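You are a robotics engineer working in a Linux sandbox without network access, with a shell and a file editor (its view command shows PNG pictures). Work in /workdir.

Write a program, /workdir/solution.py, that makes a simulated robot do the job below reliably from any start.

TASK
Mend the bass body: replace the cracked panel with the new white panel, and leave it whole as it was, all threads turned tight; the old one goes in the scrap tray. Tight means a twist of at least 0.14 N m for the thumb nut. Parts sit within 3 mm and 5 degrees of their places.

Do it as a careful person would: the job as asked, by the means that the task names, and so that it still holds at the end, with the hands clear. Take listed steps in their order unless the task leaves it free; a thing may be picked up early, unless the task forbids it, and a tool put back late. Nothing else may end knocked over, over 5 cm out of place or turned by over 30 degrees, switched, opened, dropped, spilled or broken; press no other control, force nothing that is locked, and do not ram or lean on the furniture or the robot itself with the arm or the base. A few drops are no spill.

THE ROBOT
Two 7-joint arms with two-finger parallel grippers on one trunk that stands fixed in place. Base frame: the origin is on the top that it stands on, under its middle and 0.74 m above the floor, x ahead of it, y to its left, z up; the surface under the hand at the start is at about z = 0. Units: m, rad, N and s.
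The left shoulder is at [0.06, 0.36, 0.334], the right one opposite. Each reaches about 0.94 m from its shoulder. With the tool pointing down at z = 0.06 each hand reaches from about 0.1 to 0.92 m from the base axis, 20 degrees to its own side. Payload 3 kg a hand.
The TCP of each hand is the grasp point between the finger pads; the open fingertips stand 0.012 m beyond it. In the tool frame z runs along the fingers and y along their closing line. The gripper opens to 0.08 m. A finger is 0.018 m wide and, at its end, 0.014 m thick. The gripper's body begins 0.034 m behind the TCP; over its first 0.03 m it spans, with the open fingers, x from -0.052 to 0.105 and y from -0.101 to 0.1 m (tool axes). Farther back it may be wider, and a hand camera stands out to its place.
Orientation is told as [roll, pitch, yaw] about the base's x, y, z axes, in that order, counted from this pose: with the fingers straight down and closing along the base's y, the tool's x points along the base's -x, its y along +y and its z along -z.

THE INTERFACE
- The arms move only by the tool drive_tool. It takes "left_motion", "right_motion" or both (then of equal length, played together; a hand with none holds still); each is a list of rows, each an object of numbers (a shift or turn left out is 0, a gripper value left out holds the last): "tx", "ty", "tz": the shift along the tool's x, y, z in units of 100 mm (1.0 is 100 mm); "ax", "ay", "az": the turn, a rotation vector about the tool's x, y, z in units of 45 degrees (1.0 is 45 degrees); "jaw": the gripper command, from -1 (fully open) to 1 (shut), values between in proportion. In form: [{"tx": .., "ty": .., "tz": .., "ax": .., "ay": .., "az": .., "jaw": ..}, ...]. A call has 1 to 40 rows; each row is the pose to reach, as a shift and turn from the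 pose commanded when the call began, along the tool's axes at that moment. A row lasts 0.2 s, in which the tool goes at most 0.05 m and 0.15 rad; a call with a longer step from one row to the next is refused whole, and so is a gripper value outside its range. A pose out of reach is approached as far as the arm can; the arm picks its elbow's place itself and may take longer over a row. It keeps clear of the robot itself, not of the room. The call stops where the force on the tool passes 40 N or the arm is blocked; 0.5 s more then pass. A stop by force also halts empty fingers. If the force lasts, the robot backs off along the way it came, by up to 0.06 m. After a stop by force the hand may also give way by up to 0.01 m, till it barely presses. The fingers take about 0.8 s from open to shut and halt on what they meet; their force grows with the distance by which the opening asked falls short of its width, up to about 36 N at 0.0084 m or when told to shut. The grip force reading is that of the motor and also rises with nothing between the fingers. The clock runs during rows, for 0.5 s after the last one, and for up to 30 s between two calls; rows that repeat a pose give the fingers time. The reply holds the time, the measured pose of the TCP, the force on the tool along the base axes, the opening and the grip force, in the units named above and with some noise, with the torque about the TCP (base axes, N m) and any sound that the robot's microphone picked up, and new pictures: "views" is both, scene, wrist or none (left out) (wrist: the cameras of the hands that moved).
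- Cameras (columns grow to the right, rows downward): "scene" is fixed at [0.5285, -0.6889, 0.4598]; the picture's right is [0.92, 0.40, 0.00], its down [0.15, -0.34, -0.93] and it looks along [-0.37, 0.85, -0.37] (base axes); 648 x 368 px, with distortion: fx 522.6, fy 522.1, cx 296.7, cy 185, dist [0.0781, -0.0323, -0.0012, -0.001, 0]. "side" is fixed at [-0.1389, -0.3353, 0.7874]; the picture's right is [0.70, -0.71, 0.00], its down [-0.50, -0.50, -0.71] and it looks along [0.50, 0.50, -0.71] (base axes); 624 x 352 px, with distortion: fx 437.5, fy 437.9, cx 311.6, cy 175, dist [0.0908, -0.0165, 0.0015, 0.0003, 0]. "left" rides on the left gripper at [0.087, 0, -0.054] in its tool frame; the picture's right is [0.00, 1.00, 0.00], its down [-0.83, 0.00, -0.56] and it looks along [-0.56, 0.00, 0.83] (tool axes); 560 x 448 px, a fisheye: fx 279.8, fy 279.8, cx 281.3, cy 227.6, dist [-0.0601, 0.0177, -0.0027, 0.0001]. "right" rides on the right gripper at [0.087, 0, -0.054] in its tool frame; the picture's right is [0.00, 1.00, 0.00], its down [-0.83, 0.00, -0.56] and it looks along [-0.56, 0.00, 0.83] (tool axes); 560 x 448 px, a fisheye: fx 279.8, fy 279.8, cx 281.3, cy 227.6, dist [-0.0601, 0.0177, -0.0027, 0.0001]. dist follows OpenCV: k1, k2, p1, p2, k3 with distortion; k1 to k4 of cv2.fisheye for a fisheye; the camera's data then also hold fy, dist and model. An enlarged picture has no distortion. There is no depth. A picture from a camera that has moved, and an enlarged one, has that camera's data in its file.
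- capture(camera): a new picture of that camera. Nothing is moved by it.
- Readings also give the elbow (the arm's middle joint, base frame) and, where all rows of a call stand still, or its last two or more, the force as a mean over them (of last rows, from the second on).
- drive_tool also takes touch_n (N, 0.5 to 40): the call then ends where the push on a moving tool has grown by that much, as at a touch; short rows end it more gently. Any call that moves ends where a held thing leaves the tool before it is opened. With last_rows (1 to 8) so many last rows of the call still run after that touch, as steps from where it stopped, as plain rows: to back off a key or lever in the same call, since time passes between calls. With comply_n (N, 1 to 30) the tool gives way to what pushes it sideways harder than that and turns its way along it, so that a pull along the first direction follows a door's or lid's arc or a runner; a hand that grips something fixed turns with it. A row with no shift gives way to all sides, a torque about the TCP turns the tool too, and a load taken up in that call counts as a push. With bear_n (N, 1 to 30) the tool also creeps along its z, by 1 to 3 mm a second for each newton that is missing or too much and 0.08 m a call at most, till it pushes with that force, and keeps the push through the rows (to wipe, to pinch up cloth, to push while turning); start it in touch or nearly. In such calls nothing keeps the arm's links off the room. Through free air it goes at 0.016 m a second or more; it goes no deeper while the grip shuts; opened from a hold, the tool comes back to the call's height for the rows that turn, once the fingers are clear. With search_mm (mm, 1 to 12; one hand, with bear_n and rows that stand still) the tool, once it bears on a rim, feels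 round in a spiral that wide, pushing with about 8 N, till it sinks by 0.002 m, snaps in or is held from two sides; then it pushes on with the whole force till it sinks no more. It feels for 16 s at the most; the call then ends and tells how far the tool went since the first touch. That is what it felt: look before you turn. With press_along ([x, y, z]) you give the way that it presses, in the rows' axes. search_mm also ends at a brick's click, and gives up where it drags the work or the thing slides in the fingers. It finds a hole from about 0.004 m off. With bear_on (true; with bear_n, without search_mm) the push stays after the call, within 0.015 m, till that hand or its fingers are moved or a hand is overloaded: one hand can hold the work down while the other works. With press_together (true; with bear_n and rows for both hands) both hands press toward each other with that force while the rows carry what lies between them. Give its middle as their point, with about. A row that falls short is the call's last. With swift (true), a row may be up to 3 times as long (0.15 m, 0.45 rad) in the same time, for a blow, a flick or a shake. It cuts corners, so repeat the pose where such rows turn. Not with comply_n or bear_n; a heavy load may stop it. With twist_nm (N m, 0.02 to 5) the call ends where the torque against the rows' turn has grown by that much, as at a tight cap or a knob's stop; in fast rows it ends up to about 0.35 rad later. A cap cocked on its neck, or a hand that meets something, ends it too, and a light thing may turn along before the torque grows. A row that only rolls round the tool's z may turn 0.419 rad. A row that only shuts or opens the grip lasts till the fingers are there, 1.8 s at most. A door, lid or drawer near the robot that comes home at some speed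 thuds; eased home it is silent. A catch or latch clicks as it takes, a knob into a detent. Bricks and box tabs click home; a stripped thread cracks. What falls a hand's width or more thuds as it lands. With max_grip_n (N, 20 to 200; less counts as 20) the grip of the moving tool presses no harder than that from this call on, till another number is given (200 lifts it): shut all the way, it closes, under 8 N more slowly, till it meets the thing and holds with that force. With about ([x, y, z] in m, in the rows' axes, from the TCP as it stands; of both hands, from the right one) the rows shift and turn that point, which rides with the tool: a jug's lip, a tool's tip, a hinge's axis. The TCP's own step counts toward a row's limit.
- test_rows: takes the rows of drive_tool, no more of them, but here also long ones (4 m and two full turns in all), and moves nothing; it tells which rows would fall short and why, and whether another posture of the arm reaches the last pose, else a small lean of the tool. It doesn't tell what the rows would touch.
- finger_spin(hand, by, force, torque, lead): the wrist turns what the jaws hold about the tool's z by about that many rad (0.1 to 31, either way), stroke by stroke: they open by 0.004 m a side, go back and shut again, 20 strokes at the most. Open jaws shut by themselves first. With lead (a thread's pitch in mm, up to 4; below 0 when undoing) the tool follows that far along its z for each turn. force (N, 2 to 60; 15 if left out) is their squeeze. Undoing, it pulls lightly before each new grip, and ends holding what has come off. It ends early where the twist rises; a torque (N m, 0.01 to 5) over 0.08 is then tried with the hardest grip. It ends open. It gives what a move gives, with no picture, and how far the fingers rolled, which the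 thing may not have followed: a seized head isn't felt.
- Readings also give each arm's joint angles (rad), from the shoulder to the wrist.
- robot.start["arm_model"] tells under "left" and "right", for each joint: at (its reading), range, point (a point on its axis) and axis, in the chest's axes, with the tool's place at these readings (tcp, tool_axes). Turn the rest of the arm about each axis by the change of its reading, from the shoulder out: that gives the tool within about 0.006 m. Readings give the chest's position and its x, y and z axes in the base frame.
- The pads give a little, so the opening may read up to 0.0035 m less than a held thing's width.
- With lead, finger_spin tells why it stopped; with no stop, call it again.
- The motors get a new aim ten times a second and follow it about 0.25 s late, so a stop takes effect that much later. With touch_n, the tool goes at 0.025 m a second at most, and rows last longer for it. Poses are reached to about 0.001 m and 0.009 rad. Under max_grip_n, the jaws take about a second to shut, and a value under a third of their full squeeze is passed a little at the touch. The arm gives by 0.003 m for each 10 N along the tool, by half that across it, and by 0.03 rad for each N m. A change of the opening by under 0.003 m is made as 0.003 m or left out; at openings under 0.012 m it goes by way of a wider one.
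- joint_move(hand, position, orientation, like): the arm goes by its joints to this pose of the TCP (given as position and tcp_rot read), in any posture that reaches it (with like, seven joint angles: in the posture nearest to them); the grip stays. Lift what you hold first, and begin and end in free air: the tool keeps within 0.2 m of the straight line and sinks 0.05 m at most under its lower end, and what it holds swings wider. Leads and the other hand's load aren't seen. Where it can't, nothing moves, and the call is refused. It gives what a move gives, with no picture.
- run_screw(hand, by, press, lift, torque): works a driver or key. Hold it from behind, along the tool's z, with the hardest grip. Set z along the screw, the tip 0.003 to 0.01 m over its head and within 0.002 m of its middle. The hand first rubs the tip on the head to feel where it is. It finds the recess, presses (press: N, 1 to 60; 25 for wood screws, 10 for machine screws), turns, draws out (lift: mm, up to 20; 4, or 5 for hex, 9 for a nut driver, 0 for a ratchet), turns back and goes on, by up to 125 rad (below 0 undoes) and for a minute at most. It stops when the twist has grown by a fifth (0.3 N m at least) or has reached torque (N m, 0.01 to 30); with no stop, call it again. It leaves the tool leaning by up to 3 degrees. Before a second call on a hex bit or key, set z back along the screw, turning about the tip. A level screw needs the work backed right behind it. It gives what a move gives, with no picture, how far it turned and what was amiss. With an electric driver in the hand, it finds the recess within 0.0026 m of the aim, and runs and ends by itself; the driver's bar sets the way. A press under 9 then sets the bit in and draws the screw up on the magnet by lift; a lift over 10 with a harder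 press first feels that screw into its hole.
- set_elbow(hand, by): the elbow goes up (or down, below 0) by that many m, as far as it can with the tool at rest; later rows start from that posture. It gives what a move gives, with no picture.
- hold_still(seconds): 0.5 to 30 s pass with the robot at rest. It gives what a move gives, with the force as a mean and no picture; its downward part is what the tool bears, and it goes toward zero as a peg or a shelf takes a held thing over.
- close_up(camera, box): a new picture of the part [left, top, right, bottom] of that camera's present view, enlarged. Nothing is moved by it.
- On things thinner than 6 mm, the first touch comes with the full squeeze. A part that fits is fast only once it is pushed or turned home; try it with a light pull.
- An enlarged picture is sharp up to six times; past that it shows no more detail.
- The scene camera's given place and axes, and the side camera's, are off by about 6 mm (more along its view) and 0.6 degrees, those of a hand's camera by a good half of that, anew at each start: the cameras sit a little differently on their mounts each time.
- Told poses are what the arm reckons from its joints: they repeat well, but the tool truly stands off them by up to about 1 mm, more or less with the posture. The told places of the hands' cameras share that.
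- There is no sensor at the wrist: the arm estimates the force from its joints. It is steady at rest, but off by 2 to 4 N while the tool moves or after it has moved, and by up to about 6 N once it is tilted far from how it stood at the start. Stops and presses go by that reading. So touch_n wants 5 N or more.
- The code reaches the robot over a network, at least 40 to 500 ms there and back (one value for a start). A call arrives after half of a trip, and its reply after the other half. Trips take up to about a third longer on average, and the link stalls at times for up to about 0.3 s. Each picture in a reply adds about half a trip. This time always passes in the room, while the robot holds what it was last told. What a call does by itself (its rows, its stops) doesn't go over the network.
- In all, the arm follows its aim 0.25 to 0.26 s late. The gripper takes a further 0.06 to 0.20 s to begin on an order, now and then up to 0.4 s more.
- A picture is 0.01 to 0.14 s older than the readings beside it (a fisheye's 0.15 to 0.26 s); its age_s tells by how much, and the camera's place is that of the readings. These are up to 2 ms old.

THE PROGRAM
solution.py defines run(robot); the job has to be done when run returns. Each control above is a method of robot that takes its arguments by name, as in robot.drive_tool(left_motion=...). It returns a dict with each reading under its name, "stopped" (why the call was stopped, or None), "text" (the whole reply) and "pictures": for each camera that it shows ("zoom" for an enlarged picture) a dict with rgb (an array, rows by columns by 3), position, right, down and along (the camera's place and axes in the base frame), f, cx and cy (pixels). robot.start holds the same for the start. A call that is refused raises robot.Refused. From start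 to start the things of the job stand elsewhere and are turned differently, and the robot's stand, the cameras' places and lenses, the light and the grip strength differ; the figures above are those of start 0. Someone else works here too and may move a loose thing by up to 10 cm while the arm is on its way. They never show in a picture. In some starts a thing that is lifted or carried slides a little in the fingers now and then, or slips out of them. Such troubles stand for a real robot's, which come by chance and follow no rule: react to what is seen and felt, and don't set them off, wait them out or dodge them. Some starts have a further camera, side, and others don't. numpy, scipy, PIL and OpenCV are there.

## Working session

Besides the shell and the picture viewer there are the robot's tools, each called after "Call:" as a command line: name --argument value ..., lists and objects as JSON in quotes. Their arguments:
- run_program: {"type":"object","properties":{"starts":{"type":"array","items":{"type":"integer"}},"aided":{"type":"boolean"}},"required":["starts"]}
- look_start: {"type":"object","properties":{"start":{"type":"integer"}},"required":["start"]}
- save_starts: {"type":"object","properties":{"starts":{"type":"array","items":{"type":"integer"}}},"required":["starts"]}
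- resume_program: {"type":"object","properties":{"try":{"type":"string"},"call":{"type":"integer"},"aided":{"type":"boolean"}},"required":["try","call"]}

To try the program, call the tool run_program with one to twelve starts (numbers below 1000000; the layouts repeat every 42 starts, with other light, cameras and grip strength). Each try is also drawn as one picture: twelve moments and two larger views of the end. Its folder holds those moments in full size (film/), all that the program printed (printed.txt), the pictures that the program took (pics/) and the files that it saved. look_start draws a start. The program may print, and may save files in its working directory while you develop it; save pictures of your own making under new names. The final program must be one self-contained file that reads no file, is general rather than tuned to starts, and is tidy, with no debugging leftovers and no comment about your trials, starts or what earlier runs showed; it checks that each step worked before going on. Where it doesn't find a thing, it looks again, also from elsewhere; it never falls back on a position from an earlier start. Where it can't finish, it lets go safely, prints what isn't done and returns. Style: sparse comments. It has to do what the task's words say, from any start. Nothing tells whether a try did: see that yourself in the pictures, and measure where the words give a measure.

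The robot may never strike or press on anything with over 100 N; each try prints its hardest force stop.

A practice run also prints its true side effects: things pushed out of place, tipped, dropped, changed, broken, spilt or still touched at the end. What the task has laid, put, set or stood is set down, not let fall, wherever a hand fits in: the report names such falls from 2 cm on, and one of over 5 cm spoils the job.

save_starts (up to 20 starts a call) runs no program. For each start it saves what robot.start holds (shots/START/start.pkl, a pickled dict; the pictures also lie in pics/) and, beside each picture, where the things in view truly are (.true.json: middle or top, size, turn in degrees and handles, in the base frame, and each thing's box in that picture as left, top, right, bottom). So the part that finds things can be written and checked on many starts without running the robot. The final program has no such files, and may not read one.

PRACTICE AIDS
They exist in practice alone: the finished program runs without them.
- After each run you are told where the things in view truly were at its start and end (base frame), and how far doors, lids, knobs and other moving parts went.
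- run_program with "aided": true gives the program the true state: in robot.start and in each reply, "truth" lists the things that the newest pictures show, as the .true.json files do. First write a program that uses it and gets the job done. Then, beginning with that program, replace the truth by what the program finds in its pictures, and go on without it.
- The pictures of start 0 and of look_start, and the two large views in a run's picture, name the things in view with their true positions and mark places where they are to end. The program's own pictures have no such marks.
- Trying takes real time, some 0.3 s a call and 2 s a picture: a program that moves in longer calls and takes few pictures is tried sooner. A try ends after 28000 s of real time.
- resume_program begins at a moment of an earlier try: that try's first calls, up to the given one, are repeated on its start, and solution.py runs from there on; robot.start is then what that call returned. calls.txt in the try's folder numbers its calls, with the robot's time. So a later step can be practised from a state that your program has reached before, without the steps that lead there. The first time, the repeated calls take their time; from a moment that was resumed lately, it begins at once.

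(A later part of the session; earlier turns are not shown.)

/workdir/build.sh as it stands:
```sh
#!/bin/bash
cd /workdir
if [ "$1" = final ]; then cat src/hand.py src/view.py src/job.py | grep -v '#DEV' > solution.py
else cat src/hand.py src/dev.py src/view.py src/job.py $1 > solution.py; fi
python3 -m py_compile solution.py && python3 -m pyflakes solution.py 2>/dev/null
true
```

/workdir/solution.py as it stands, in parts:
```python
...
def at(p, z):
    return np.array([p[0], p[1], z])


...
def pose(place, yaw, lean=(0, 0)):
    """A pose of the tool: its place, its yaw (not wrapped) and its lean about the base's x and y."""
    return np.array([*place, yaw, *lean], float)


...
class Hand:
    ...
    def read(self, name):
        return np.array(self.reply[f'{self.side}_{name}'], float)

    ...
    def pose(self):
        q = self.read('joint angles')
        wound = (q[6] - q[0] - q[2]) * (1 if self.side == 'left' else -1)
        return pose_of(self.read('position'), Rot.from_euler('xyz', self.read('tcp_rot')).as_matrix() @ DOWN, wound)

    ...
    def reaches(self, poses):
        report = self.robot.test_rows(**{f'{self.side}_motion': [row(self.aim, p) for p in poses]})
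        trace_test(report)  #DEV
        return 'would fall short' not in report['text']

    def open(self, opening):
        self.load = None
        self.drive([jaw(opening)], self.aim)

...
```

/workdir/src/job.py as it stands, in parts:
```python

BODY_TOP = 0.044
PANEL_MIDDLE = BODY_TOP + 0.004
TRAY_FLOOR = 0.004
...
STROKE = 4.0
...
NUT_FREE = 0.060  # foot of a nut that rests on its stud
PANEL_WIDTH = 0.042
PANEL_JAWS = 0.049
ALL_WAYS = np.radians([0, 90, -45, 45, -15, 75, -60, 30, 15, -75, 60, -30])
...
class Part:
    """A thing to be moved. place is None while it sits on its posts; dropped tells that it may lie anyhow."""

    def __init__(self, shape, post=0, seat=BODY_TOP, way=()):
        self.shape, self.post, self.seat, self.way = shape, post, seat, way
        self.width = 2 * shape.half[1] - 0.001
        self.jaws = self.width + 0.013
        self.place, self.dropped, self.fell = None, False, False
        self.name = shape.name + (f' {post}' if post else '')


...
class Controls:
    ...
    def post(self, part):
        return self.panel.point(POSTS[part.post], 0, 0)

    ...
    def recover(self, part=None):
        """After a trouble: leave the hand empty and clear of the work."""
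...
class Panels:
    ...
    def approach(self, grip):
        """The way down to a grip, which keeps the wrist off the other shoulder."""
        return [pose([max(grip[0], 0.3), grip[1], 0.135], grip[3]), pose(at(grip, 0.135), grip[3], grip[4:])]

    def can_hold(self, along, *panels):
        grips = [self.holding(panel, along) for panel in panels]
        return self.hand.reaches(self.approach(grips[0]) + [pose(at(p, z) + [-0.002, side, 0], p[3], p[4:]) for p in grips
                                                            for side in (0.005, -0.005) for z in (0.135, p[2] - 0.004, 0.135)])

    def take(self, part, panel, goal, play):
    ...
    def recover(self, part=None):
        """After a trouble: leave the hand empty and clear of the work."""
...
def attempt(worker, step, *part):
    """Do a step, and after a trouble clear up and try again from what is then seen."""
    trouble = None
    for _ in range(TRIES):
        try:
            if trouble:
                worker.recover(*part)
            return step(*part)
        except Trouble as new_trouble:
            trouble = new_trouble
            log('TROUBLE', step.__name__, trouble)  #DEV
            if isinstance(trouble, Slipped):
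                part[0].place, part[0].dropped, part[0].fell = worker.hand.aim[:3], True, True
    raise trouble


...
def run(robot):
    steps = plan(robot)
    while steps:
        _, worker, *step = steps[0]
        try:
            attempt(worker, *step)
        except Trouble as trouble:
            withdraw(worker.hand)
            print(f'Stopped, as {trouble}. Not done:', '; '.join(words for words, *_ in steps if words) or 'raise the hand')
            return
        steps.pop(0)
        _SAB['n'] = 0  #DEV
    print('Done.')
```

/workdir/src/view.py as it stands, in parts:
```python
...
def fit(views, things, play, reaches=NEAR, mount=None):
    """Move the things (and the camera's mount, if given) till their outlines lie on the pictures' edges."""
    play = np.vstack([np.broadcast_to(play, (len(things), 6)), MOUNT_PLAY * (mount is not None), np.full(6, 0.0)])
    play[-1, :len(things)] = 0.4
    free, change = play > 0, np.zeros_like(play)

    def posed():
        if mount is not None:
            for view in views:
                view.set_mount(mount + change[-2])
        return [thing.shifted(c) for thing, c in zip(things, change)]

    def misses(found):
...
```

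```bash
cd /workdir && awk '/THREAD thumb nut 2/{f=1} f{print; n++} n>36{exit}' runs/035_start103/log.txt | cut -c1-150
```

```text
THREAD thumb nut 2 0.073
  #289 t657.1 l [0.2057, -0.0867, 0.0729] [-1.583, -0.002, 0.0] F [-0.8, -0.1, 0.2] Mz 0.09 op 0.0314 0.1   
  #290 t658.4 l [0.2065, -0.0867, 0.0666] [-1.583, -0.002, 0.0] F [-1.8, -1.9, 0.4] Mz 0.04 op 0.0314 0.0   
  #291 t661.2 l [0.2067, -0.0871, 0.0666] [-0.049, 0.004, -0.0] F [-1.8, -3.0, -0.6] Mz -0.02 op 0.0211 41.2   
  #292 t664.3 l [0.2053, -0.0861, 0.0657] [-4.058, 0.002, 0.001] F [-4.9, 0.6, 1.6] Mz 0.18 op 0.0211 40.6 0.3   
  #293 t668.9 l [0.2067, -0.0866, 0.0668] [-0.051, 0.001, 0.002] F [1.0, -2.9, -0.8] Mz -0.01 op 0.0207 41.3   
  #294 t671.5 l [0.2057, -0.0862, 0.0661] [-4.054, 0.0, 0.0] F [-3.9, -0.7, -0.3] Mz -0.06 op 0.0205 41.1 0.3   
  #295 t676.8 l [0.206, -0.0867, 0.0669] [-0.051, 0.005, -0.003] F [-0.5, -2.1, -1.6] Mz -0.06 op 0.0207 41.3   
  #296 t680.7 l [0.206, -0.0866, 0.0661] [-4.056, 0.005, -0.001] F [-4.4, -0.5, 0.8] Mz 0.19 op 0.0207 41.3 0.3   
  #297 t684.9 l [0.2066, -0.0868, 0.0669] [-0.046, 0.005, -0.004] F [-0.6, -2.3, -1.1] Mz 0.11 op 0.0209 41.3   
  #298 t687.5 l [0.2054, -0.0858, 0.0663] [-4.054, 0.002, -0.002] F [-4.6, 0.5, 0.6] Mz 0.05 op 0.0209 41.0 0.3   
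  #299 t692.1 l [0.207, -0.0867, 0.0667] [-0.051, 0.004, -0.0] F [1.7, -2.5, -0.4] Mz -0.05 op 0.0203 40.8   
  #300 t695.6 l [0.2052, -0.0859, 0.0658] [-4.056, 0.003, -0.001] F [-3.0, 1.5, 0.0] Mz -0.08 op 0.0201 40.7 0.3   
  #301 t700.1 l [0.2066, -0.0865, 0.0673] [-0.049, 0.004, 0.004] F [-0.1, -2.3, 0.3] Mz 0.08 op 0.0209 41.3   
  #302 t702.8 l [0.2057, -0.0859, 0.0667] [-4.06, 0.003, -0.0] F [-5.4, 0.6, 0.2] Mz -0.09 op 0.0209 40.8 0.3   
  #303 t707.7 l [0.2068, -0.0865, 0.0666] [-0.047, 0.004, 0.003] F [0.8, 0.4, -0.8] Mz 0.03 op 0.0205 40.8   
  #304 t710.5 l [0.2057, -0.0857, 0.0661] [-4.056, 0.006, 0.001] F [-4.9, 2.8, 0.4] Mz 0.14 op 0.0205 40.7 0.3   
  #305 t715.0 l [0.207, -0.0864, 0.0662] [-0.049, 0.007, -0.004] F [-0.1, 1.5, 4.0] Mz -0.12 op 0.0205 41.0   
  #306 t717.6 l [0.2061, -0.0862, 0.0658] [-1.857, 0.005, -0.001] F [-1.3, 0.0, 0.2] Mz 0.03 op 0.0203 41.2 0.3 stopped in row 6 (left hand): the torq
  #307 t721.0 l [0.206, -0.0863, 0.0665] [-0.052, 0.007, 0.002] F [0.1, 1.3, 0.6] Mz 0.09 op 0.0203 40.8   
  #308 t723.7 l [0.2063, -0.0859, 0.066] [-4.058, 0.006, -0.004] F [-0.8, -0.1, 1.7] Mz -0.11 op 0.0203 41.0 0.3   
  #309 t724.8 l [0.2063, -0.086, 0.066] [-4.058, 0.006, -0.004] F [-0.4, -0.9, 1.7] Mz -0.1 op 0.0314 0.1   
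  #310 t726.9 l [0.2063, -0.0865, 0.0658] [-1.576, 0.007, -0.0] F [0.0, -1.3, -1.0] Mz 0.1 op 0.0314 0.0   
  #311 t727.9 l [0.2067, -0.0866, 0.0678] [-1.58, -0.005, 0.004] F [-0.9, -0.3, -2.0] Mz 0.02 op 0.0314 0.0   
  #312 t762.9 l [0.2069, -0.0845, 0.0685] [-5.304, -0.003, -0.004] F [-0.3, -1.3, 1.0] Mz 0.14 op 0.0321 0.1 10 15 0.22 1.25   
  #313 t763.8 l [0.2069, -0.0845, 0.0685] [-5.304, -0.003, -0.004] F [-0.3, -1.2, 1.0] Mz 0.13 op 0.0321 0.0   
  #314 t766.5 l [0.2062, -0.0844, 0.0687] [-1.572, -0.007, 0.001] F [-0.9, -0.2, -0.7] Mz -0.24 op 0.0321 0.1   
  #315 t767.6 l [0.2058, -0.0865, 0.0677] [-1.581, -0.005, 0.002] F [0.1, -1.2, -0.1] Mz -0.16 op 0.0321 0.0   
  #316 t796.0 l [0.206, -0.0855, 0.0696] [-1.859, -0.004, 0.001] F [0.8, -0.7, -1.1] Mz 0.0 op 0.0334 0.0 10 15 0.22 1.25 the twist at the wrist rose 
  #317 t796.9 l [0.2063, -0.0853, 0.0695] [-1.573, -0.004, 0.002] F [-1.0, -1.6, 0.0] Mz 0.14 op 0.0334 0.1   
  #318 t798.0 l [0.2065, -0.0867, 0.066] [-1.58, -0.004, 0.0] F [-0.1, -1.5, 2.7] Mz 0.15 op 0.0334 0.0   
  #319 t799.1 l [0.2061, -0.0867, 0.0659] [-1.581, 0.005, 0.005] F [-0.9, -1.0, 1.3] Mz 0.16 op 0.0209 41.4   
  #320 t802.4 l [0.2058, -0.0861, 0.0662] [-2.484, 0.005, -0.002] F [-4.8, 2.1, -1.5] Mz -0.02 op 0.0203 40.9   
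  #321 t803.9 l [0.2058, -0.0861, 0.0661] [-2.487, 0.004, -0.002] F [-1.4, 0.1, -1.6] Mz 0.01 op 0.0333 0.0   
  #322 t806.5 l [0.2066, -0.0868, 0.1198] [-1.581, 0.0, 0.005] F [1.5, -2.7, -2.3] Mz 0.06 op 0.0333 0.1   
  #323 t807.9 l [0.2057, -0.1266, 0.1198] [-1.581, 0.0, 0.005] F [-0.5, 1.1, 0.1] Mz 0.06 op 0.0333 0.1 wrist   
SEE watch white panel [0.2062, -0.1087, 0.048] yaw 89.1 tilt 0 sure 1.0 sw 0.22 
```

```bash
cd /workdir && for s in 100 101 104 105 108 110 111; do echo "$s: $(grep 'SEE watch' runs/035_start$s/log.txt | sed 's/.*\[\(.*\), \(.*\), .*\] yaw \([0-9.]*\).*/\1 \2 \3/' | awk 'NR==1{x=$1;y=$2}{printf "(%.1f,%.1f) ",($1-x)*1000,($2-y)*1000}')"; done
```

```text
100: (0.0,0.0) (0.0,0.0) (0.1,-0.3) (0.3,-0.4) (0.2,-0.2) (0.1,0.0) (0.3,0.0) (0.5,0.5) (1.2,0.3) (1.5,0.6) (1.5,0.6) (1.3,0.7) (1.5,1.1) (2.3,1.5) (2.1,1.4) (2.0,1.7) (2.3,1.5) (2.2,0.6) (2.3,1.5) (2.4,1.6) (2.2,1.8) (2.4,2.0) 
101: (0.0,0.0) (-0.2,0.7) (-0.8,0.5) (-1.4,0.2) (-0.2,0.4) (0.2,0.5) (-0.5,0.7) (-1.7,1.6) (-1.9,2.3) (-1.6,2.7) (-2.0,3.6) (-1.5,2.5) (-1.8,3.8) (-2.6,3.7) (-2.2,3.7) (-2.0,3.8) (-2.1,3.9) (-1.6,3.8) (-1.5,4.1) (-1.0,4.2) (-1.4,3.9) 
104: (0.0,0.0) (-0.4,0.4) (-0.9,0.5) (-1.7,0.3) (-0.6,0.6) (-0.8,1.4) (-1.0,1.7) (-0.7,2.6) (-0.6,2.9) (0.2,2.9) (0.5,3.5) (1.1,3.4) (1.4,4.3) (0.2,4.7) (0.3,4.5) (0.8,4.7) (1.0,4.8) (1.5,4.7) (1.6,4.5) (2.4,4.9) (2.2,5.1) 
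105: (0.0,0.0) (-0.1,-0.1) (-0.1,-0.2) (0.1,-0.3) (-0.1,-0.9) (0.1,0.1) (0.5,0.2) (0.4,0.9) (0.2,1.8) (-0.7,1.1) (-1.1,1.7) (-1.0,2.3) (-1.5,3.7) (-1.0,3.3) (-1.3,3.6) (-1.3,3.5) (-1.1,3.5) (-1.1,3.2) (-1.0,3.4) (-1.3,3.9) (-1.4,3.6) 
108: (0.0,0.0) (0.3,-0.3) (0.2,-0.1) (0.5,0.0) (0.6,-0.3) (0.4,0.0) (0.8,0.3) (0.3,-0.9) (0.0,-1.0) (-0.3,-0.8) (-0.2,-1.3) (-0.5,-1.1) (-0.7,-1.9) (-0.9,-1.6) (-0.7,-1.3) (-0.7,-1.7) (-0.8,-1.5) (-0.7,-1.5) (-0.9,-1.5) (-1.0,-1.2) (-0.9,-1.6) 
110: (0.0,0.0) (-0.4,-0.4) (-0.9,-0.4) (-1.2,0.0) (-0.1,-0.1) (-0.3,0.1) (-0.4,0.4) (0.0,1.4) (0.6,2.0) (1.1,1.8) (2.0,3.0) (2.5,3.3) (3.3,4.3) (2.3,4.0) (2.6,4.1) (3.1,4.1) (2.9,4.1) (3.3,4.2) (3.6,3.9) (4.2,4.0) (3.9,4.2) 
111: (0.0,0.0) (0.2,0.5) (-0.4,0.3) (-0.3,0.4) (-0.5,0.6) (0.0,0.6) (0.3,0.8) (1.1,1.6) (0.8,1.8) (0.9,2.2) (1.3,3.2) (1.4,3.0) (1.8,4.1) (1.3,3.8) (1.5,3.9) (1.4,3.9) (1.7,4.0) (1.6,4.1) (1.7,4.4) (1.6,4.0) (1.8,4.3) 
```

```bash
cd /workdir && python3 - <<'E'
p='src/view.py'; s=open(p).read()
old="""MOUNT_PLAY * (mount is not None), np.full(6, 0.0)])
    play[-1, :len(things)] = 0.4
"""
new="""MOUNT_PLAY * (mount is not None), np.zeros(6)])
    play[-1, :len(things)] = 0.4  # pixels by which blur may swell an outline
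"""
assert old in s
s=s.replace(old,new); open(p,'w').write(s)
p='src/job.py'; s=open(p).read()
old='''    """A thing to be moved. place is None while it sits on its posts; dropped tells that it may lie anyhow."""
'''
new='''    """A thing to be moved; way leads over the body to the spot where it waits.

    place is None while it sits on its posts; dropped tells that it may lie anyhow, fell that it left the fingers.
    """
'''
assert old in s
s=s.replace(old,new)
old="""            attempt(worker, *step)
        except Trouble as trouble:
"""
new="""            attempt(worker, *step)
        except Exception as trouble:
"""
assert old in s
s=s.replace(old,new); open(p,'w').write(s)
E
./build.sh final && wc solution.py && grep -n "#" solution.py | cut -c1-170 && grep -n "open(\|log(\|seen(\|truth\|DEV\|_SAB\|print(" solution.py | cut -c1-150; awk 'length>130' solution.py | wc -l; python3 -m pyflakes solution.py
python3 - <<'E'
import re,ast
s=open('/workdir/solution.py').read()
names=set()
for n in ast.walk(ast.parse(s)):
    if isinstance(n,(ast.FunctionDef,ast.ClassDef)): names.add(n.name)
    if isinstance(n,ast.Name) and n.id.isupper(): names.add(n.id)
    if isinstance(n,ast.Attribute) and isinstance(n.ctx,ast.Store): names.add(n.attr)
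print([n for n in names if len(re.findall(r'\b'+n+r'\b',s))<2])
E
```

```text
 1105  6435 54029 solution.py
194:# Colours are [log brightness, log red/green, log green/blue].
225:POSTS = (-0.072, -0.024, 0.024, 0.072)  # along a panel; the first is the switch
347:        clear_of_foot = height > -0.8 * shape.half[2]  # shadows and reflections blur the foot
376:# How far a pose may be off, in shift and turn along its own axes; zero holds it.
384:NEAR, WIDE = (9, 5, 3, 2), (20, 14, 9, 5, 3, 2)  # pixels within which edges are sought, round by round
390:    play[-1, :len(things)] = 0.4  # pixels by which blur may swell an outline
478:GRIP = 0.014  # of the TCP over the foot of what it takes: the fingertips stay 2 mm clear
479:CARRY = 0.083 + GRIP  # over the posts and knobs
484:THREAD = 39.5  # rad from the seat till a nut is free
486:NUT_FREE = 0.060  # foot of a nut that rests on its stud
645:                continue  # too near the wall or the leaflet
703:        slants = [(-QUARTER, 0.56), (QUARTER, 0.85)]  # the camera leaves less room on its side
738:        start = math.atan2(post[1] - 0.36, post[0] - 0.06) - 0.8 + way * STROKE / 2  # centred in the wrist's range
774:                hand.roll(0.9, step=0.08, after=[{}])  # a last nip; the pads slip before the thread can suffer
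1008:        tray = best_fit([view], [self.tray], LEVEL * [0, 1, 0, 0, 0, 1], WIDE)  # only its long sides show
162:    def open(self, opening):
263:    log = np.log(rgb + 4.0)
708:            hand.open(part.width + 0.005)
713:        hand.open(part.jaws)
728:        hand.open(part.jaws)
740:        hand.open(0.031)
765:            hand.open(0.031)
827:        hand.open(part.jaws)
856:        hand.open(max(hand.opening + 0.004, part.jaws if part else 0))
980:        hand.open(PANEL_JAWS)
1031:        hand.open(PANEL_JAWS + 0.004)
1044:        hand.open(max(hand.opening + 0.004, PANEL_JAWS))
1076:        hand.open(min(hand.opening + 0.008, 0.08))
1079:        print('The hand is not clear:', trouble)
1102:            print(f'Stopped, as {trouble}. Not done:', '; '.join(words for words, *_ in steps if words) or 'raise the hand')
1105:    print('Done.')
1
['run']
python3.13: No module named pyflakes
```

```bash
cd /workdir && python3 - <<'E'
p='src/job.py'; s=open(p).read()
s=s.replace("0.031","NUT_JAWS").replace("PANEL_WIDTH = 0.042\n","NUT_JAWS = 0.031\nPANEL_WIDTH = 0.042\n")
old="        start = math.atan2(post[1] - 0.36, post[0] - 0.06) - 0.8 + way * STROKE / 2  # centred in the wrist's range\n"
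new="        x, y = post[:2] - LEFT_SHOULDER\n        start = math.atan2(y, x) - 0.8 + way * STROKE / 2  # centred in the wrist's range\n"
assert old in s
s=s.replace(old,new).replace("BODY_TOP = 0.044\n","LEFT_SHOULDER = (0.06, 0.36)\nBODY_TOP = 0.044\n")
open(p,'w').write(s)
E
./build.sh final; grep -n "NUT_JAWS" solution.py; awk 'length>128{print FILENAME": "FNR": "length}' solution.py
python3 - <<'E'
import ast,builtins,symtable
s=open('/workdir/solution.py').read()
top=symtable.symtable(s,'s','exec'); G={x.get_name() for x in top.get_symbols() if x.is_assigned() or x.is_imported()}
def walk(t):
    for x in t.get_symbols():
        n=x.get_name()
        if x.is_global() and n not in G and not hasattr(builtins,n): print('undefined',t.get_name(),n)
    for c in t.get_children(): walk(c)
walk(top)
for f in ast.walk(ast.parse(s)):
    if isinstance(f,ast.FunctionDef):
        loads={n.id for n in ast.walk(f) if isinstance(n,ast.Name) and isinstance(n.ctx,ast.Load)}
        stores={n.id for n in ast.walk(f) if isinstance(n,ast.Name) and isinstance(n.ctx,ast.Store)}|{a.arg for a in f.args.args}
        u=stores-loads-{'_','self'}
        if u: print('unused',f.name,u)
E
sed -n 185,200p solution.py; sed -n 468,500p solution.py; tail -25 solution.py
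```

```text
488:NUT_JAWS = 0.031
743:        hand.open(NUT_JAWS)
746:            hand.roll(hand.aim[3] - start, hand.aim[2] - z, before=[jaw(NUT_JAWS)], after=[{}, {}, jaw(0)])
757:            hand.roll(hand.aim[3] - self.yaw + 1.5, hand.aim[2] - NUT_FREE - GRIP, before=[jaw(NUT_JAWS)], after=[{}])
768:            hand.open(NUT_JAWS)
solution.py: 936: 129
solution.py: 1091: 133

    def roll(self, angle, sink=0.0, step=0.41, before=(), after=(), **args):
        """Turn about the tool's z (above 0 clockwise) while going along it by sink."""
        n = max(1, math.ceil(abs(angle) / step))
        rows = [{'az': float(angle * i / n / (math.pi / 4)), 'tz': float(sink * 10 * i / n)} for i in range(1, n + 1)]
        rows = [*before, *rows, *({**rows[-1], **extra} for extra in after)]
        return self.drive(rows, self.aim - [0, 0, sink, angle, 0, 0], **args)


# Colours are [log brightness, log red/green, log green/blue].
TEAL = np.array([4.54, -0.33, 0.10])


class Shape:
    """A convex solid about its middle, with its colour and that colour's spread."""

        others = [guess.axes @ turn([0, pitch, 0]) for pitch in (-0.3, 0, 0.3)]
    if level.sure > 0.95:
        return level
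    other = best_fit(views, [Thing(shape, guess.place, axes, level.holes) for axes in others], FREE, WIDE)
    return other if other.sure > level.sure + 0.08 else level


LEFT_SHOULDER = (0.06, 0.36)
BODY_TOP = 0.044
PANEL_MIDDLE = BODY_TOP + 0.004
TRAY_FLOOR = 0.004
GRIP = 0.014  # of the TCP over the foot of what it takes: the fingertips stay 2 mm clear
CARRY = 0.083 + GRIP  # over the posts and knobs
LOOK = 0.12
PITCH = 0.00125
LEAD = PITCH / (2 * math.pi)
STROKE = 4.0
THREAD = 39.5  # rad from the seat till a nut is free
TIGHT = 0.22
NUT_FREE = 0.060  # foot of a nut that rests on its stud
NUT_JAWS = 0.031
PANEL_WIDTH = 0.042
PANEL_JAWS = 0.049
ALL_WAYS = np.radians([0, 90, -45, 45, -15, 75, -60, 30, 15, -75, 60, -30])
TRIES = 8


class Part:
    """A thing to be moved; way leads over the body to the spot where it waits.

    place is None while it sits on its posts; dropped tells that it may lie anyhow, fell that it left the fingers.
    """


def plan(robot):
    controls = Controls(Hand(robot, 'left'))
    panels = Panels(Hand(robot, 'right'), controls)
    return [('', controls, controls.back_off), ('', panels, panels.make_room), ('find the body', controls, controls.survey),
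            *[(f'take off the {p.name}', controls, controls.take_off, p) for p in controls.parts],
            ('', controls, controls.make_room), ('find the scrap tray', panels, panels.survey),
            ('scrap the cracked panel', panels, panels.scrap, panels.old), ('fit the white panel', panels, panels.mount, panels.new),
            ('', panels, panels.make_room), ('', controls, controls.come_back),
            *[(f'put on the {p.name}', controls, controls.put_on, p) for p in reversed(controls.parts)],
            ('', controls, controls.stand_clear)]


def run(robot):
    steps = plan(robot)
    while steps:
        _, worker, *step = steps[0]
        try:
            attempt(worker, *step)
        except Exception as trouble:
            withdraw(worker.hand)
            print(f'Stopped, as {trouble}. Not done:', '; '.join(words for words, *_ in steps if words) or 'raise the hand')
            return
        steps.pop(0)
    print('Done.')
```

```bash
cd /workdir && python3 - <<'E'
p='src/job.py'; s=open(p).read()
old="""            ('scrap the cracked panel', panels, panels.scrap, panels.old), ('fit the white panel', panels, panels.mount, panels.new),
"""
new="""            ('scrap the cracked panel', panels, panels.scrap, panels.old),
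            ('fit the white panel', panels, panels.mount, panels.new),
"""
assert old in s; s=s.replace(old,new)
old="""        return self.hand.reaches(self.approach(grips[0]) + [pose(at(p, z) + [-0.002, side, 0], p[3], p[4:]) for p in grips
                                                            for side in (0.005, -0.005) for z in (0.135, p[2] - 0.004, 0.135)])
"""
new="""        margins = [pose(at(p, z) + [-0.002, side, 0], p[3], p[4:])
                   for p in grips for side in (0.005, -0.005) for z in (0.135, p[2] - 0.004, 0.135)]
        return self.hand.reaches(self.approach(grips[0]) + margins)
"""
assert old in s; s=s.replace(old,new)
old="""            if trouble:
                worker.recover(*part)
"""
new="""            if trouble:
                print(f'Trying again, as {trouble}.')
                worker.recover(*part)
"""
assert old in s; s=s.replace(old,new)
open(p,'w').write(s)
E
./build.sh final; md5sum solution.py; cp solution.py dev/final_a.py
```

```text
250471a2ab5a548642b629dffa743381  solution.py
```

Call:
run_program --starts '[112,113,114,115,116,117,118,119,120,121,122,123]' --aided false

```text
start 112: the program ran to its end; ended at 920 s after 412 calls; force stops 0; side effects: none; picture: runs/036_start112/film.png
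truly, at the start (base frame, m): white panel middle [0.223, 0.125, 0.012], turned -90.0 degrees; thumb nut middle [0.254, -0.091, 0.056], turned -90.0 degrees; dome knob middle [0.254, -0.091, 0.071], turned -90.0 degrees; thumb nut middle [0.254, -0.139, 0.056], turned -90.0 degrees; dome knob middle [0.254, -0.139, 0.071], turned -90.0 degrees; thumb nut middle [0.254, -0.187, 0.056], turned -90.0 degrees; dome knob middle [0.254, -0.187, 0.071], turned -90.0 degrees; switch tip middle [0.254, -0.235, 0.067], turned -90.0 degrees; cracked panel middle [0.254, -0.163, 0.048], turned -90.0 degrees; scrap tray top [0.316, 0.131, 0.004], turned -90.0 degrees; leaflet middle [0.558, 0.21, 0.133], turned -89.0 degrees; bass body middle [0.349, -0.24, 0.038], turned -90.0 degrees; scrap tray middle [0.316, 0.131, 0.013], turned -90.0 degrees; patch plug middle [0.291, -0.671, 0.007], turned 132.0 degrees
truly, at the end (base frame, m): white panel middle [0.256, -0.158, 0.048], turned -91.0 degrees; thumb nut middle [0.257, -0.087, 0.056], turned 107.0 degrees; dome knob middle [0.257, -0.087, 0.071], turned -91.0 degrees; thumb nut middle [0.256, -0.135, 0.056], turned 105.0 degrees; dome knob middle [0.256, -0.135, 0.071], turned -91.0 degrees; thumb nut middle [0.256, -0.183, 0.056], turned 105.0 degrees; dome knob middle [0.256, -0.183, 0.071], turned -91.0 degrees; switch tip middle [0.255, -0.231, 0.067], turned -91.0 degrees; cracked panel middle [0.315, 0.131, 0.008], turned -90.0 degrees; scrap tray top [0.316, 0.131, 0.004], turned -90.0 degrees; bass body middle [0.35, -0.237, 0.038], turned -91.0 degrees; scrap tray middle [0.316, 0.131, 0.013], turned -90.0 degrees; patch plug middle [0.291, -0.671, 0.007], turned 132.0 degrees; patch plug middle [0.249, -0.671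, 0.007], turned 8.0 degrees
Done.

start 113: the program ran to its end; ended at 1059 s after 452 calls; force stops 0; side effects: none; picture: runs/036_start113/film.png
truly, at the start (base frame, m): white panel middle [0.172, 0.241, 0.012], turned -96.0 degrees; thumb nut middle [0.204, 0.009, 0.056], turned -90.0 degrees; dome knob middle [0.204, 0.009, 0.071], turned -90.0 degrees; thumb nut middle [0.204, -0.039, 0.056], turned -90.0 degrees; dome knob middle [0.204, -0.039, 0.071], turned -90.0 degrees; thumb nut middle [0.204, -0.087, 0.056], turned -90.0 degrees; dome knob middle [0.204, -0.087, 0.071], turned -90.0 degrees; switch tip middle [0.204, -0.135, 0.067], turned -90.0 degrees; cracked panel middle [0.204, -0.063, 0.048], turned -90.0 degrees; scrap tray top [0.323, 0.256, 0.004], turned -98.0 degrees; leaflet middle [0.514, 0.306, 0.133], turned -92.0 degrees; scrap tray middle [0.323, 0.256, 0.013], turned -98.0 degrees; bass body middle [0.299, -0.14, 0.038], turned -90.0 degrees
truly, at the end (base frame, m): white panel middle [0.207, -0.059, 0.048], turned -91.0 degrees; thumb nut middle [0.208, 0.012, 0.056], turned 105.0 degrees; dome knob middle [0.208, 0.012, 0.071], turned -91.0 degrees; thumb nut middle [0.207, -0.036, 0.056], turned 103.0 degrees; dome knob middle [0.207, -0.036, 0.071], turned -91.0 degrees; thumb nut middle [0.206, -0.084, 0.056], turned 88.0 degrees; dome knob middle [0.206, -0.084, 0.071], turned -91.0 degrees; switch tip middle [0.205, -0.132, 0.067], turned -91.0 degrees; cracked panel middle [0.325, 0.259, 0.008], turned -98.0 degrees; scrap tray top [0.323, 0.256, 0.004], turned -98.0 degrees; bass body middle [0.3, -0.138, 0.038], turned -91.0 degrees; patch plug middle [0.241, -0.571, 0.007], turned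 132.0 degrees; scrap tray middle [0.323, 0.256, 0.013], turned -98.0 degrees; patch plug middle [0.199, -0.571, 0.007], turned 8.0 degrees
Trying again, as the white panel is not seen well in the hand.
Done.

start 114: the program ran to its end; ended at 553 s after 258 calls; force stops 0; side effects: none; picture: runs/036_start114/film.png
truly, at the start (base frame, m): white panel middle [0.223, 0.125, 0.012], turned -90.0 degrees; thumb nut middle [0.254, -0.091, 0.056], turned -90.0 degrees; dome knob middle [0.254, -0.091, 0.071], turned -90.0 degrees; thumb nut middle [0.254, -0.139, 0.056], turned -90.0 degrees; dome knob middle [0.254, -0.139, 0.071], turned -90.0 degrees; thumb nut middle [0.254, -0.187, 0.056], turned -90.0 degrees; dome knob middle [0.254, -0.187, 0.071], turned -90.0 degrees; switch tip middle [0.254, -0.235, 0.067], turned -90.0 degrees; cracked panel middle [0.254, -0.163, 0.048], turned -90.0 degrees; scrap tray top [0.347, 0.139, 0.004], turned -95.0 degrees; leaflet middle [0.554, 0.217, 0.133], turned -92.0 degrees; bass body middle [0.349, -0.24, 0.038], turned -90.0 degrees; scrap tray middle [0.347, 0.139, 0.013], turned -95.0 degrees
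truly, at the end (base frame, m): white panel middle [0.255, -0.162, 0.048], turned -90.0 degrees; thumb nut middle [0.329, -0.048, 0.048], turned 125.0 degrees; dome knob middle [0.38, -0.049, 0.053], turned -90.0 degrees; thumb nut middle [0.331, -0.085, 0.048], turned 126.0 degrees; dome knob middle [0.381, -0.085, 0.053], turned -90.0 degrees; thumb nut middle [0.33, -0.121, 0.048], turned 126.0 degrees; dome knob middle [0.38, -0.122, 0.053], turned -90.0 degrees; switch tip middle [0.428, -0.077, 0.054], turned -90.0 degrees; cracked panel middle [0.348, 0.14, 0.008], turned -95.0 degrees; scrap tray top [0.347, 0.139, 0.004], turned -95.0 degrees; bass body middle [0.349, -0.239, 0.038], turned -90.0 degrees; scrap tray middle [0.347, 0.139, 0.013], turned -95.0 degrees; patch plug middle [0.291, -0.671, 0.007], turned 132.0 degrees
Trying again, as a part slipped from the fingers.
Trying again, as the left hand cannot reach there.
Trying again, as the left hand cannot reach there.
Trying again, as the left hand cannot reach there.
Trying again, as the left hand cannot reach there.
Trying again, as the left hand cannot reach there.
Trying again, as the left hand cannot reach there.
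Trying again, as the left hand cannot reach there.
Stopped, as the left hand cannot reach there. Not done: put on the thumb nut 3; put on the thumb nut 2; put on the thumb nut 1; put on the dome knob 3; put on the dome knob 2; put on the dome knob 1; put on the switch tip

start 115: the program ran to its end; ended at 1012 s after 425 calls; force stops 0; side effects: none; picture: runs/036_start115/film.png
truly, at the start (base frame, m): white panel middle [0.273, 0.125, 0.012], turned -90.0 degrees; thumb nut middle [0.304, -0.091, 0.056], turned -90.0 degrees; dome knob middle [0.304, -0.091, 0.071], turned -90.0 degrees; thumb nut middle [0.304, -0.139, 0.056], turned -90.0 degrees; dome knob middle [0.304, -0.139, 0.071], turned -90.0 degrees; thumb nut middle [0.304, -0.187, 0.056], turned -90.0 degrees; dome knob middle [0.304, -0.187, 0.071], turned -90.0 degrees; switch tip middle [0.304, -0.235, 0.067], turned -90.0 degrees; cracked panel middle [0.304, -0.163, 0.048], turned -90.0 degrees; scrap tray top [0.426, 0.184, 0.004], turned -76.0 degrees; leaflet middle [0.627, 0.21, 0.133], turned -90.0 degrees; scrap tray middle [0.426, 0.184, 0.013], turned -76.0 degrees; bass body middle [0.399, -0.24, 0.038], turned -90.0 degrees
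truly, at the end (base frame, m): white panel middle [0.304, -0.159, 0.048], turned -91.0 degrees; thumb nut middle [0.305, -0.088, 0.056], turned 105.0 degrees; dome knob middle [0.305, -0.088, 0.071], turned -91.0 degrees; thumb nut middle [0.305, -0.136, 0.056], turned 106.0 degrees; dome knob middle [0.305, -0.136, 0.071], turned -90.0 degrees; thumb nut middle [0.304, -0.184, 0.056], turned 103.0 degrees; dome knob middle [0.304, -0.184, 0.071], turned -91.0 degrees; switch tip middle [0.304, -0.232, 0.067], turned -91.0 degrees; cracked panel middle [0.428, 0.184, 0.008], turned -76.0 degrees; scrap tray top [0.426, 0.184, 0.004], turned -76.0 degrees; bass body middle [0.398, -0.237, 0.038], turned -91.0 degrees; patch plug middle [0.341, -0.671, 0.007], turned 132.0 degrees; patch plug middle [0.299, -0.671, 0.007], turned 8.0 degrees; power plug middle [0.257, -0.678, 0.006], turned 8.0 degrees
Trying again, as a part slipped from the fingers.
Done.

start 116: the program ran to its end; ended at 967 s after 404 calls; force stops 0; side effects: none; picture: runs/036_start116/film.png
truly, at the start (base frame, m): white panel middle [0.273, 0.275, 0.012], turned -90.0 degrees; thumb nut middle [0.304, 0.059, 0.056], turned -90.0 degrees; dome knob middle [0.304, 0.059, 0.071], turned -90.0 degrees; thumb nut middle [0.304, 0.011, 0.056], turned -90.0 degrees; dome knob middle [0.304, 0.011, 0.071], turned -90.0 degrees; thumb nut middle [0.304, -0.037, 0.056], turned -90.0 degrees; dome knob middle [0.304, -0.037, 0.071], turned -90.0 degrees; switch tip middle [0.304, -0.085, 0.067], turned -90.0 degrees; cracked panel middle [0.304, -0.013, 0.048], turned -90.0 degrees; scrap tray top [0.391, 0.329, 0.004], turned -100.0 degrees; bass body middle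 [0.399, -0.09, 0.038], turned -90.0 degrees; leaflet middle [0.604, 0.371, 0.133], turned -90.0 degrees; scrap tray middle [0.391, 0.329, 0.013], turned -100.0 degrees
truly, at the end (base frame, m): white panel middle [0.308, -0.008, 0.048], turned -91.0 degrees; thumb nut middle [0.309, 0.064, 0.056], turned 108.0 degrees; dome knob middle [0.309, 0.064, 0.071], turned -92.0 degrees; thumb nut middle [0.308, 0.016, 0.056], turned 116.0 degrees; dome knob middle [0.308, 0.016, 0.071], turned -92.0 degrees; thumb nut middle [0.307, -0.032, 0.056], turned 103.0 degrees; dome knob middle [0.307, -0.032, 0.071], turned -91.0 degrees; switch tip middle [0.306, -0.08, 0.067], turned -91.0 degrees; cracked panel middle [0.393, 0.328, 0.008], turned -100.0 degrees; scrap tray top [0.391, 0.329, 0.004], turned -100.0 degrees; bass body middle [0.401, -0.087, 0.038], turned -91.0 degrees; patch plug middle [0.341, -0.521, 0.007], turned 132.0 degrees; patch plug middle [0.299, -0.521, 0.007], turned 8.0 degrees; power plug middle [0.257, -0.528, 0.006], turned 8.0 degrees; patch lead middle [0.32, -0.638, 0.003]; power plug middle [0.215, -0.528, 0.006], turned 98.0 degrees
Done.

start 117: the program ran to its end; ended at 1058 s after 408 calls; force stops 0; side effects: none; picture: runs/036_start117/film.png
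truly, at the start (base frame, m): white panel middle [0.273, 0.175, 0.012], turned -90.0 degrees; thumb nut middle [0.304, -0.041, 0.056], turned -90.0 degrees; dome knob middle [0.304, -0.041, 0.071], turned -90.0 degrees; thumb nut middle [0.304, -0.089, 0.056], turned -90.0 degrees; dome knob middle [0.304, -0.089, 0.071], turned -90.0 degrees; thumb nut middle [0.304, -0.137, 0.056], turned -90.0 degrees; dome knob middle [0.304, -0.137, 0.071], turned -90.0 degrees; switch tip middle [0.304, -0.185, 0.067], turned -90.0 degrees; cracked panel middle [0.304, -0.113, 0.048], turned -90.0 degrees; scrap tray top [0.418, 0.216, 0.004], turned -83.0 degrees; leaflet middle [0.607, 0.26, 0.133], turned -89.0 degrees; bass body middle [0.399, -0.19, 0.038], turned -90.0 degrees; scrap tray middle [0.418, 0.216, 0.013], turned -83.0 degrees
truly, at the end (base frame, m): white panel middle [0.306, -0.111, 0.048], turned -91.0 degrees; thumb nut middle [0.307, -0.038, 0.056], turned 91.0 degrees; dome knob middle [0.307, -0.038, 0.071], turned -90.0 degrees; thumb nut middle [0.307, -0.086, 0.056], turned 106.0 degrees; dome knob middle [0.307, -0.086, 0.071], turned -91.0 degrees; thumb nut middle [0.306, -0.134, 0.056], turned 106.0 degrees; dome knob middle [0.306, -0.134, 0.071], turned -90.0 degrees; switch tip middle [0.305, -0.182, 0.067], turned -90.0 degrees; cracked panel middle [0.421, 0.217, 0.008], turned -83.0 degrees; scrap tray top [0.418, 0.216, 0.004], turned -83.0 degrees; bass body middle [0.4, -0.188, 0.038], turned -91.0 degrees; patch plug middle [0.341, -0.621, 0.007], turned 132.0 degrees; patch plug middle [0.299, -0.621, 0.007], turned 8.0 degrees; power plug middle [0.257, -0.628, 0.006], turned 8.0 degrees; scrap tray middle [0.418, 0.216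, 0.013], turned -83.0 degrees; power plug middle [0.215, -0.628, 0.006], turned 98.0 degrees
Done.

start 118: the program ran to its end; ended at 1072 s after 408 calls; force stops 0; side effects: none; picture: runs/036_start118/film.png
truly, at the start (base frame, m): white panel middle [0.273, 0.175, 0.012], turned -90.0 degrees; thumb nut middle [0.304, -0.041, 0.056], turned -90.0 degrees; dome knob middle [0.304, -0.041, 0.071], turned -90.0 degrees; thumb nut middle [0.304, -0.089, 0.056], turned -90.0 degrees; dome knob middle [0.304, -0.089, 0.071], turned -90.0 degrees; thumb nut middle [0.304, -0.137, 0.056], turned -90.0 degrees; dome knob middle [0.304, -0.137, 0.071], turned -90.0 degrees; switch tip middle [0.304, -0.185, 0.067], turned -90.0 degrees; cracked panel middle [0.304, -0.113, 0.048], turned -90.0 degrees; scrap tray top [0.422, 0.198, 0.004], turned -94.0 degrees; leaflet middle [0.603, 0.268, 0.133], turned -92.0 degrees; scrap tray middle [0.422, 0.198, 0.013], turned -94.0 degrees; bass body middle [0.399, -0.19, 0.038], turned -90.0 degrees
truly, at the end (base frame, m): white panel middle [0.303, -0.111, 0.048], turned -90.0 degrees; thumb nut middle [0.305, -0.039, 0.056], turned 105.0 degrees; dome knob middle [0.305, -0.039, 0.071], turned -90.0 degrees; thumb nut middle [0.304, -0.087, 0.056], turned 116.0 degrees; dome knob middle [0.304, -0.087, 0.071], turned -90.0 degrees; thumb nut middle [0.304, -0.135, 0.056], turned 104.0 degrees; dome knob middle [0.304, -0.135, 0.071], turned -91.0 degrees; switch tip middle [0.304, -0.183, 0.067], turned -90.0 degrees; cracked panel middle [0.423, 0.196, 0.008], turned -94.0 degrees; scrap tray top [0.422, 0.198, 0.004], turned -94.0 degrees; bass body middle [0.399, -0.188, 0.038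], turned -90.0 degrees; patch plug middle [0.341, -0.621, 0.007], turned 132.0 degrees; patch plug middle [0.299, -0.621, 0.007], turned 8.0 degrees; power plug middle [0.257, -0.628, 0.006], turned 8.0 degrees; scrap tray middle [0.422, 0.198, 0.013], turned -94.0 degrees; power plug middle [0.215, -0.628, 0.006], turned 98.0 degrees
Done.

start 119: the program ran to its end; ended at 1007 s after 406 calls; force stops 0; side effects: none; picture: runs/036_start119/film.png
truly, at the start (base frame, m): white panel middle [0.273, 0.125, 0.012], turned -90.0 degrees; thumb nut middle [0.304, -0.091, 0.056], turned -90.0 degrees; dome knob middle [0.304, -0.091, 0.071], turned -90.0 degrees; thumb nut middle [0.304, -0.139, 0.056], turned -90.0 degrees; dome knob middle [0.304, -0.139, 0.071], turned -90.0 degrees; thumb nut middle [0.304, -0.187, 0.056], turned -90.0 degrees; dome knob middle [0.304, -0.187, 0.071], turned -90.0 degrees; switch tip middle [0.304, -0.235, 0.067], turned -90.0 degrees; cracked panel middle [0.304, -0.163, 0.048], turned -90.0 degrees; scrap tray top [0.417, 0.148, 0.004], turned -88.0 degrees; leaflet middle [0.602, 0.207, 0.133], turned -92.0 degrees; bass body middle [0.399, -0.24, 0.038], turned -90.0 degrees; scrap tray middle [0.417, 0.148, 0.013], turned -88.0 degrees
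truly, at the end (base frame, m): white panel middle [0.307, -0.16, 0.048], turned -91.0 degrees; thumb nut middle [0.308, -0.088, 0.056], turned 106.0 degrees; dome knob middle [0.308, -0.088, 0.071], turned -91.0 degrees; thumb nut middle [0.307, -0.136, 0.056], turned 105.0 degrees; dome knob middle [0.307, -0.136, 0.071], turned -91.0 degrees; thumb nut middle [0.306, -0.184, 0.056], turned 99.0 degrees; dome knob middle [0.306, -0.184, 0.071], turned -91.0 degrees; switch tip middle [0.306, -0.232, 0.067], turned -91.0 degrees; cracked panel middle [0.419, 0.147, 0.008], turned -88.0 degrees; scrap tray top [0.417, 0.148, 0.004], turned -88.0 degrees; bass body middle [0.401, -0.238, 0.038], turned -91.0 degrees; patch plug middle [0.341, -0.671, 0.007], turned 132.0 degrees; scrap tray middle [0.417, 0.148, 0.013], turned -88.0 degrees; patch plug middle [0.299, -0.671, 0.007], turned 8.0 degrees; power plug middle [0.257, -0.678, 0.006], turned 8.0 degrees
Done.

start 120: the program ran to its end; ended at 740 s after 443 calls; force stops 0; side effects: none; picture: runs/036_start120/film.png
truly, at the start (base frame, m): white panel middle [0.223, 0.175, 0.012], turned -90.0 degrees; thumb nut middle [0.254, -0.041, 0.056], turned -90.0 degrees; dome knob middle [0.254, -0.041, 0.071], turned -90.0 degrees; thumb nut middle [0.254, -0.089, 0.056], turned -90.0 degrees; dome knob middle [0.254, -0.089, 0.071], turned -90.0 degrees; thumb nut middle [0.254, -0.137, 0.056], turned -90.0 degrees; dome knob middle [0.254, -0.137, 0.071], turned -90.0 degrees; switch tip middle [0.254, -0.185, 0.067], turned -90.0 degrees; cracked panel middle [0.254, -0.113, 0.048], turned -90.0 degrees; scrap tray top [0.347, 0.205, 0.004], turned -92.0 degrees; leaflet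 middle [0.536, 0.26, 0.133], turned -87.0 degrees; bass body middle [0.349, -0.19, 0.038], turned -90.0 degrees; scrap tray middle [0.347, 0.205, 0.013], turned -92.0 degrees
truly, at the end (base frame, m): white panel middle [0.223, 0.175, 0.012], turned -90.0 degrees; thumb nut middle [0.255, -0.04, 0.056], turned -90.0 degrees; dome knob middle [0.382, 0.0, 0.053], turned -90.0 degrees; thumb nut middle [0.262, -0.082, 0.062], turned 127.0 degrees; dome knob middle [0.383, -0.036, 0.053], turned -92.0 degrees; thumb nut middle [0.331, -0.072, 0.048], turned 134.0 degrees; dome knob middle [0.381, -0.073, 0.053], turned -90.0 degrees; switch tip middle [0.43, -0.029, 0.054], turned -90.0 degrees; cracked panel middle [0.255, -0.112, 0.048], turned -90.0 degrees; scrap tray top [0.347, 0.205, 0.004], turned -92.0 degrees; bass body middle [0.349, -0.189, 0.038], turned -90.0 degrees; scrap tray middle [0.347, 0.205, 0.013], turned -92.0 degrees; patch plug middle [0.291, -0.621, 0.007], turned 132.0 degrees; patch plug middle [0.249, -0.621, 0.007], turned 8.0 degrees; leaflet middle [0.536, 0.26, 0.133], turned -87.0 degrees
Trying again, as a part slipped from the fingers.
Trying again, as a part slipped from the fingers.
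Trying again, as the thumb nut 2 was not found.
Trying again, as the thumb nut 2 was not found.
Trying again, as the thumb nut 2 was not found.
Trying again, as the thumb nut 2 was not found.
Trying again, as the thumb nut 2 was not found.
Trying again, as the thumb nut 2 was not found.
Stopped, as the thumb nut 2 was not found. Not done: take off the thumb nut 2; take off the thumb nut 3; find the scrap tray; scrap the cracked panel; fit the white panel; put on the thumb nut 3; put on the thumb nut 2; put on the thumb nut 1; put on the dome knob 3; put on the dome knob 2; put on the dome knob 1; put on the switch tip

start 121: the program ran to its end; ended at 990 s after 406 calls; force stops 0; side effects: none; picture: runs/036_start121/film.png
truly, at the start (base frame, m): white panel middle [0.218, 0.192, 0.012], turned -92.0 degrees; thumb nut middle [0.254, -0.041, 0.056], turned -90.0 degrees; dome knob middle [0.254, -0.041, 0.071], turned -90.0 degrees; thumb nut middle [0.254, -0.089, 0.056], turned -90.0 degrees; dome knob middle [0.254, -0.089, 0.071], turned -90.0 degrees; thumb nut middle [0.254, -0.137, 0.056], turned -90.0 degrees; dome knob middle [0.254, -0.137, 0.071], turned -90.0 degrees; switch tip middle [0.254, -0.185, 0.067], turned -90.0 degrees; cracked panel middle [0.254, -0.113, 0.048], turned -90.0 degrees; scrap tray top [0.342, 0.203, 0.004], turned -91.0 degrees; leaflet middle [0.553, 0.263, 0.133], turned -90.0 degrees; bass body middle [0.349, -0.19, 0.038], turned -90.0 degrees; scrap tray middle [0.342, 0.203, 0.013], turned -91.0 degrees
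truly, at the end (base frame, m): white panel middle [0.255, -0.107, 0.048], turned -91.0 degrees; thumb nut middle [0.257, -0.035, 0.056], turned 87.0 degrees; dome knob middle [0.257, -0.035, 0.071], turned -91.0 degrees; thumb nut middle [0.256, -0.083, 0.056], turned 106.0 degrees; dome knob middle [0.256, -0.083, 0.071], turned -91.0 degrees; thumb nut middle [0.255, -0.131, 0.056], turned 103.0 degrees; dome knob middle [0.255, -0.131, 0.071], turned -92.0 degrees; switch tip middle [0.254, -0.179, 0.067], turned -91.0 degrees; cracked panel middle [0.343, 0.202, 0.008], turned -91.0 degrees; scrap tray top [0.342, 0.203, 0.004], turned -91.0 degrees; bass body middle [0.349, -0.185, 0.038], turned -91.0 degrees; patch plug middle [0.291, -0.621, 0.007], turned 132.0 degrees; scrap tray middle [0.342, 0.203, 0.013], turned -91.0 degrees; patch plug middle [0.249, -0.621, 0.007], turned 8.0 degrees
Done.

start 122: the program ran to its end; ended at 1077 s after 474 calls; force stops 0; side effects: none; picture: runs/036_start122/film.png
truly, at the start (base frame, m): white panel middle [0.173, 0.225, 0.012], turned -90.0 degrees; thumb nut middle [0.204, 0.009, 0.056], turned -90.0 degrees; dome knob middle [0.204, 0.009, 0.071], turned -90.0 degrees; thumb nut middle [0.204, -0.039, 0.056], turned -90.0 degrees; dome knob middle [0.204, -0.039, 0.071], turned -90.0 degrees; thumb nut middle [0.204, -0.087, 0.056], turned -90.0 degrees; dome knob middle [0.204, -0.087, 0.071], turned -90.0 degrees; switch tip middle [0.204, -0.135, 0.067], turned -90.0 degrees; cracked panel middle [0.204, -0.063, 0.048], turned -90.0 degrees; scrap tray top [0.341, 0.241, 0.004], turned -93.0 degrees; leaflet middle [0.516, 0.311, 0.133], turned -89.0 degrees; bass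 body middle [0.299, -0.14, 0.038], turned -90.0 degrees; scrap tray middle [0.341, 0.241, 0.013], turned -93.0 degrees
truly, at the end (base frame, m): white panel middle [0.204, -0.062, 0.048], turned -90.0 degrees; thumb nut middle [0.204, 0.01, 0.056], turned 108.0 degrees; dome knob middle [0.204, 0.01, 0.071], turned -90.0 degrees; thumb nut middle [0.204, -0.038, 0.056], turned 103.0 degrees; dome knob middle [0.204, -0.038, 0.071], turned -90.0 degrees; thumb nut middle [0.203, -0.086, 0.056], turned -5.0 degrees; dome knob middle [0.203, -0.086, 0.071], turned -96.0 degrees; switch tip middle [0.203, -0.134, 0.067], turned -90.0 degrees; cracked panel middle [0.343, 0.24, 0.008], turned -93.0 degrees; scrap tray top [0.341, 0.241, 0.004], turned -93.0 degrees; bass body middle [0.298, -0.139, 0.038], turned -90.0 degrees; patch plug middle [0.241, -0.571, 0.007], turned 132.0 degrees; scrap tray middle [0.341, 0.241, 0.013], turned -93.0 degrees; patch plug middle [0.199, -0.571, 0.007], turned 8.0 degrees
Trying again, as a part slipped from the fingers.
Trying again, as a part slipped from the fingers.
Done.

start 123: the program ran to its end; ended at 958 s after 407 calls; force stops 1, the hardest at 40 N; side effects: none; picture: runs/036_start123/film.png
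truly, at the start (base frame, m): white panel middle [0.223, 0.175, 0.012], turned -90.0 degrees; thumb nut middle [0.254, -0.041, 0.056], turned -90.0 degrees; dome knob middle [0.254, -0.041, 0.071], turned -90.0 degrees; thumb nut middle [0.254, -0.089, 0.056], turned -90.0 degrees; dome knob middle [0.254, -0.089, 0.071], turned -90.0 degrees; thumb nut middle [0.254, -0.137, 0.056], turned -90.0 degrees; dome knob middle [0.254, -0.137, 0.071], turned -90.0 degrees; switch tip middle [0.254, -0.185, 0.067], turned -90.0 degrees; cracked panel middle [0.254, -0.113, 0.048], turned -90.0 degrees; scrap tray top [0.327, 0.191, 0.004], turned -91.0 degrees; leaflet middle [0.558, 0.268, 0.133], turned -93.0 degrees; scrap tray middle [0.327, 0.191, 0.013], turned -91.0 degrees; bass body middle [0.349, -0.19, 0.038], turned -90.0 degrees
truly, at the end (base frame, m): white panel middle [0.254, -0.111, 0.048], turned -90.0 degrees; thumb nut middle [0.255, -0.039, 0.056], turned 107.0 degrees; dome knob middle [0.255, -0.039, 0.071], turned -91.0 degrees; thumb nut middle [0.254, -0.087, 0.056], turned 112.0 degrees; dome knob middle [0.254, -0.087, 0.071], turned -90.0 degrees; thumb nut middle [0.254, -0.135, 0.056], turned 110.0 degrees; dome knob middle [0.254, -0.135, 0.071], turned -90.0 degrees; switch tip middle [0.254, -0.183, 0.067], turned -90.0 degrees; cracked panel middle [0.328, 0.192, 0.008], turned -91.0 degrees; scrap tray top [0.327, 0.191, 0.004], turned -91.0 degrees; bass body middle [0.349, -0.189, 0.038], turned -90.0 degrees; patch plug middle [0.291, -0.621, 0.007], turned 132.0 degrees; scrap tray middle [0.327, 0.191, 0.013], turned -91.0 degrees; patch plug middle [0.249, -0.621, 0.007], turned 8.0 degrees
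Done.
```

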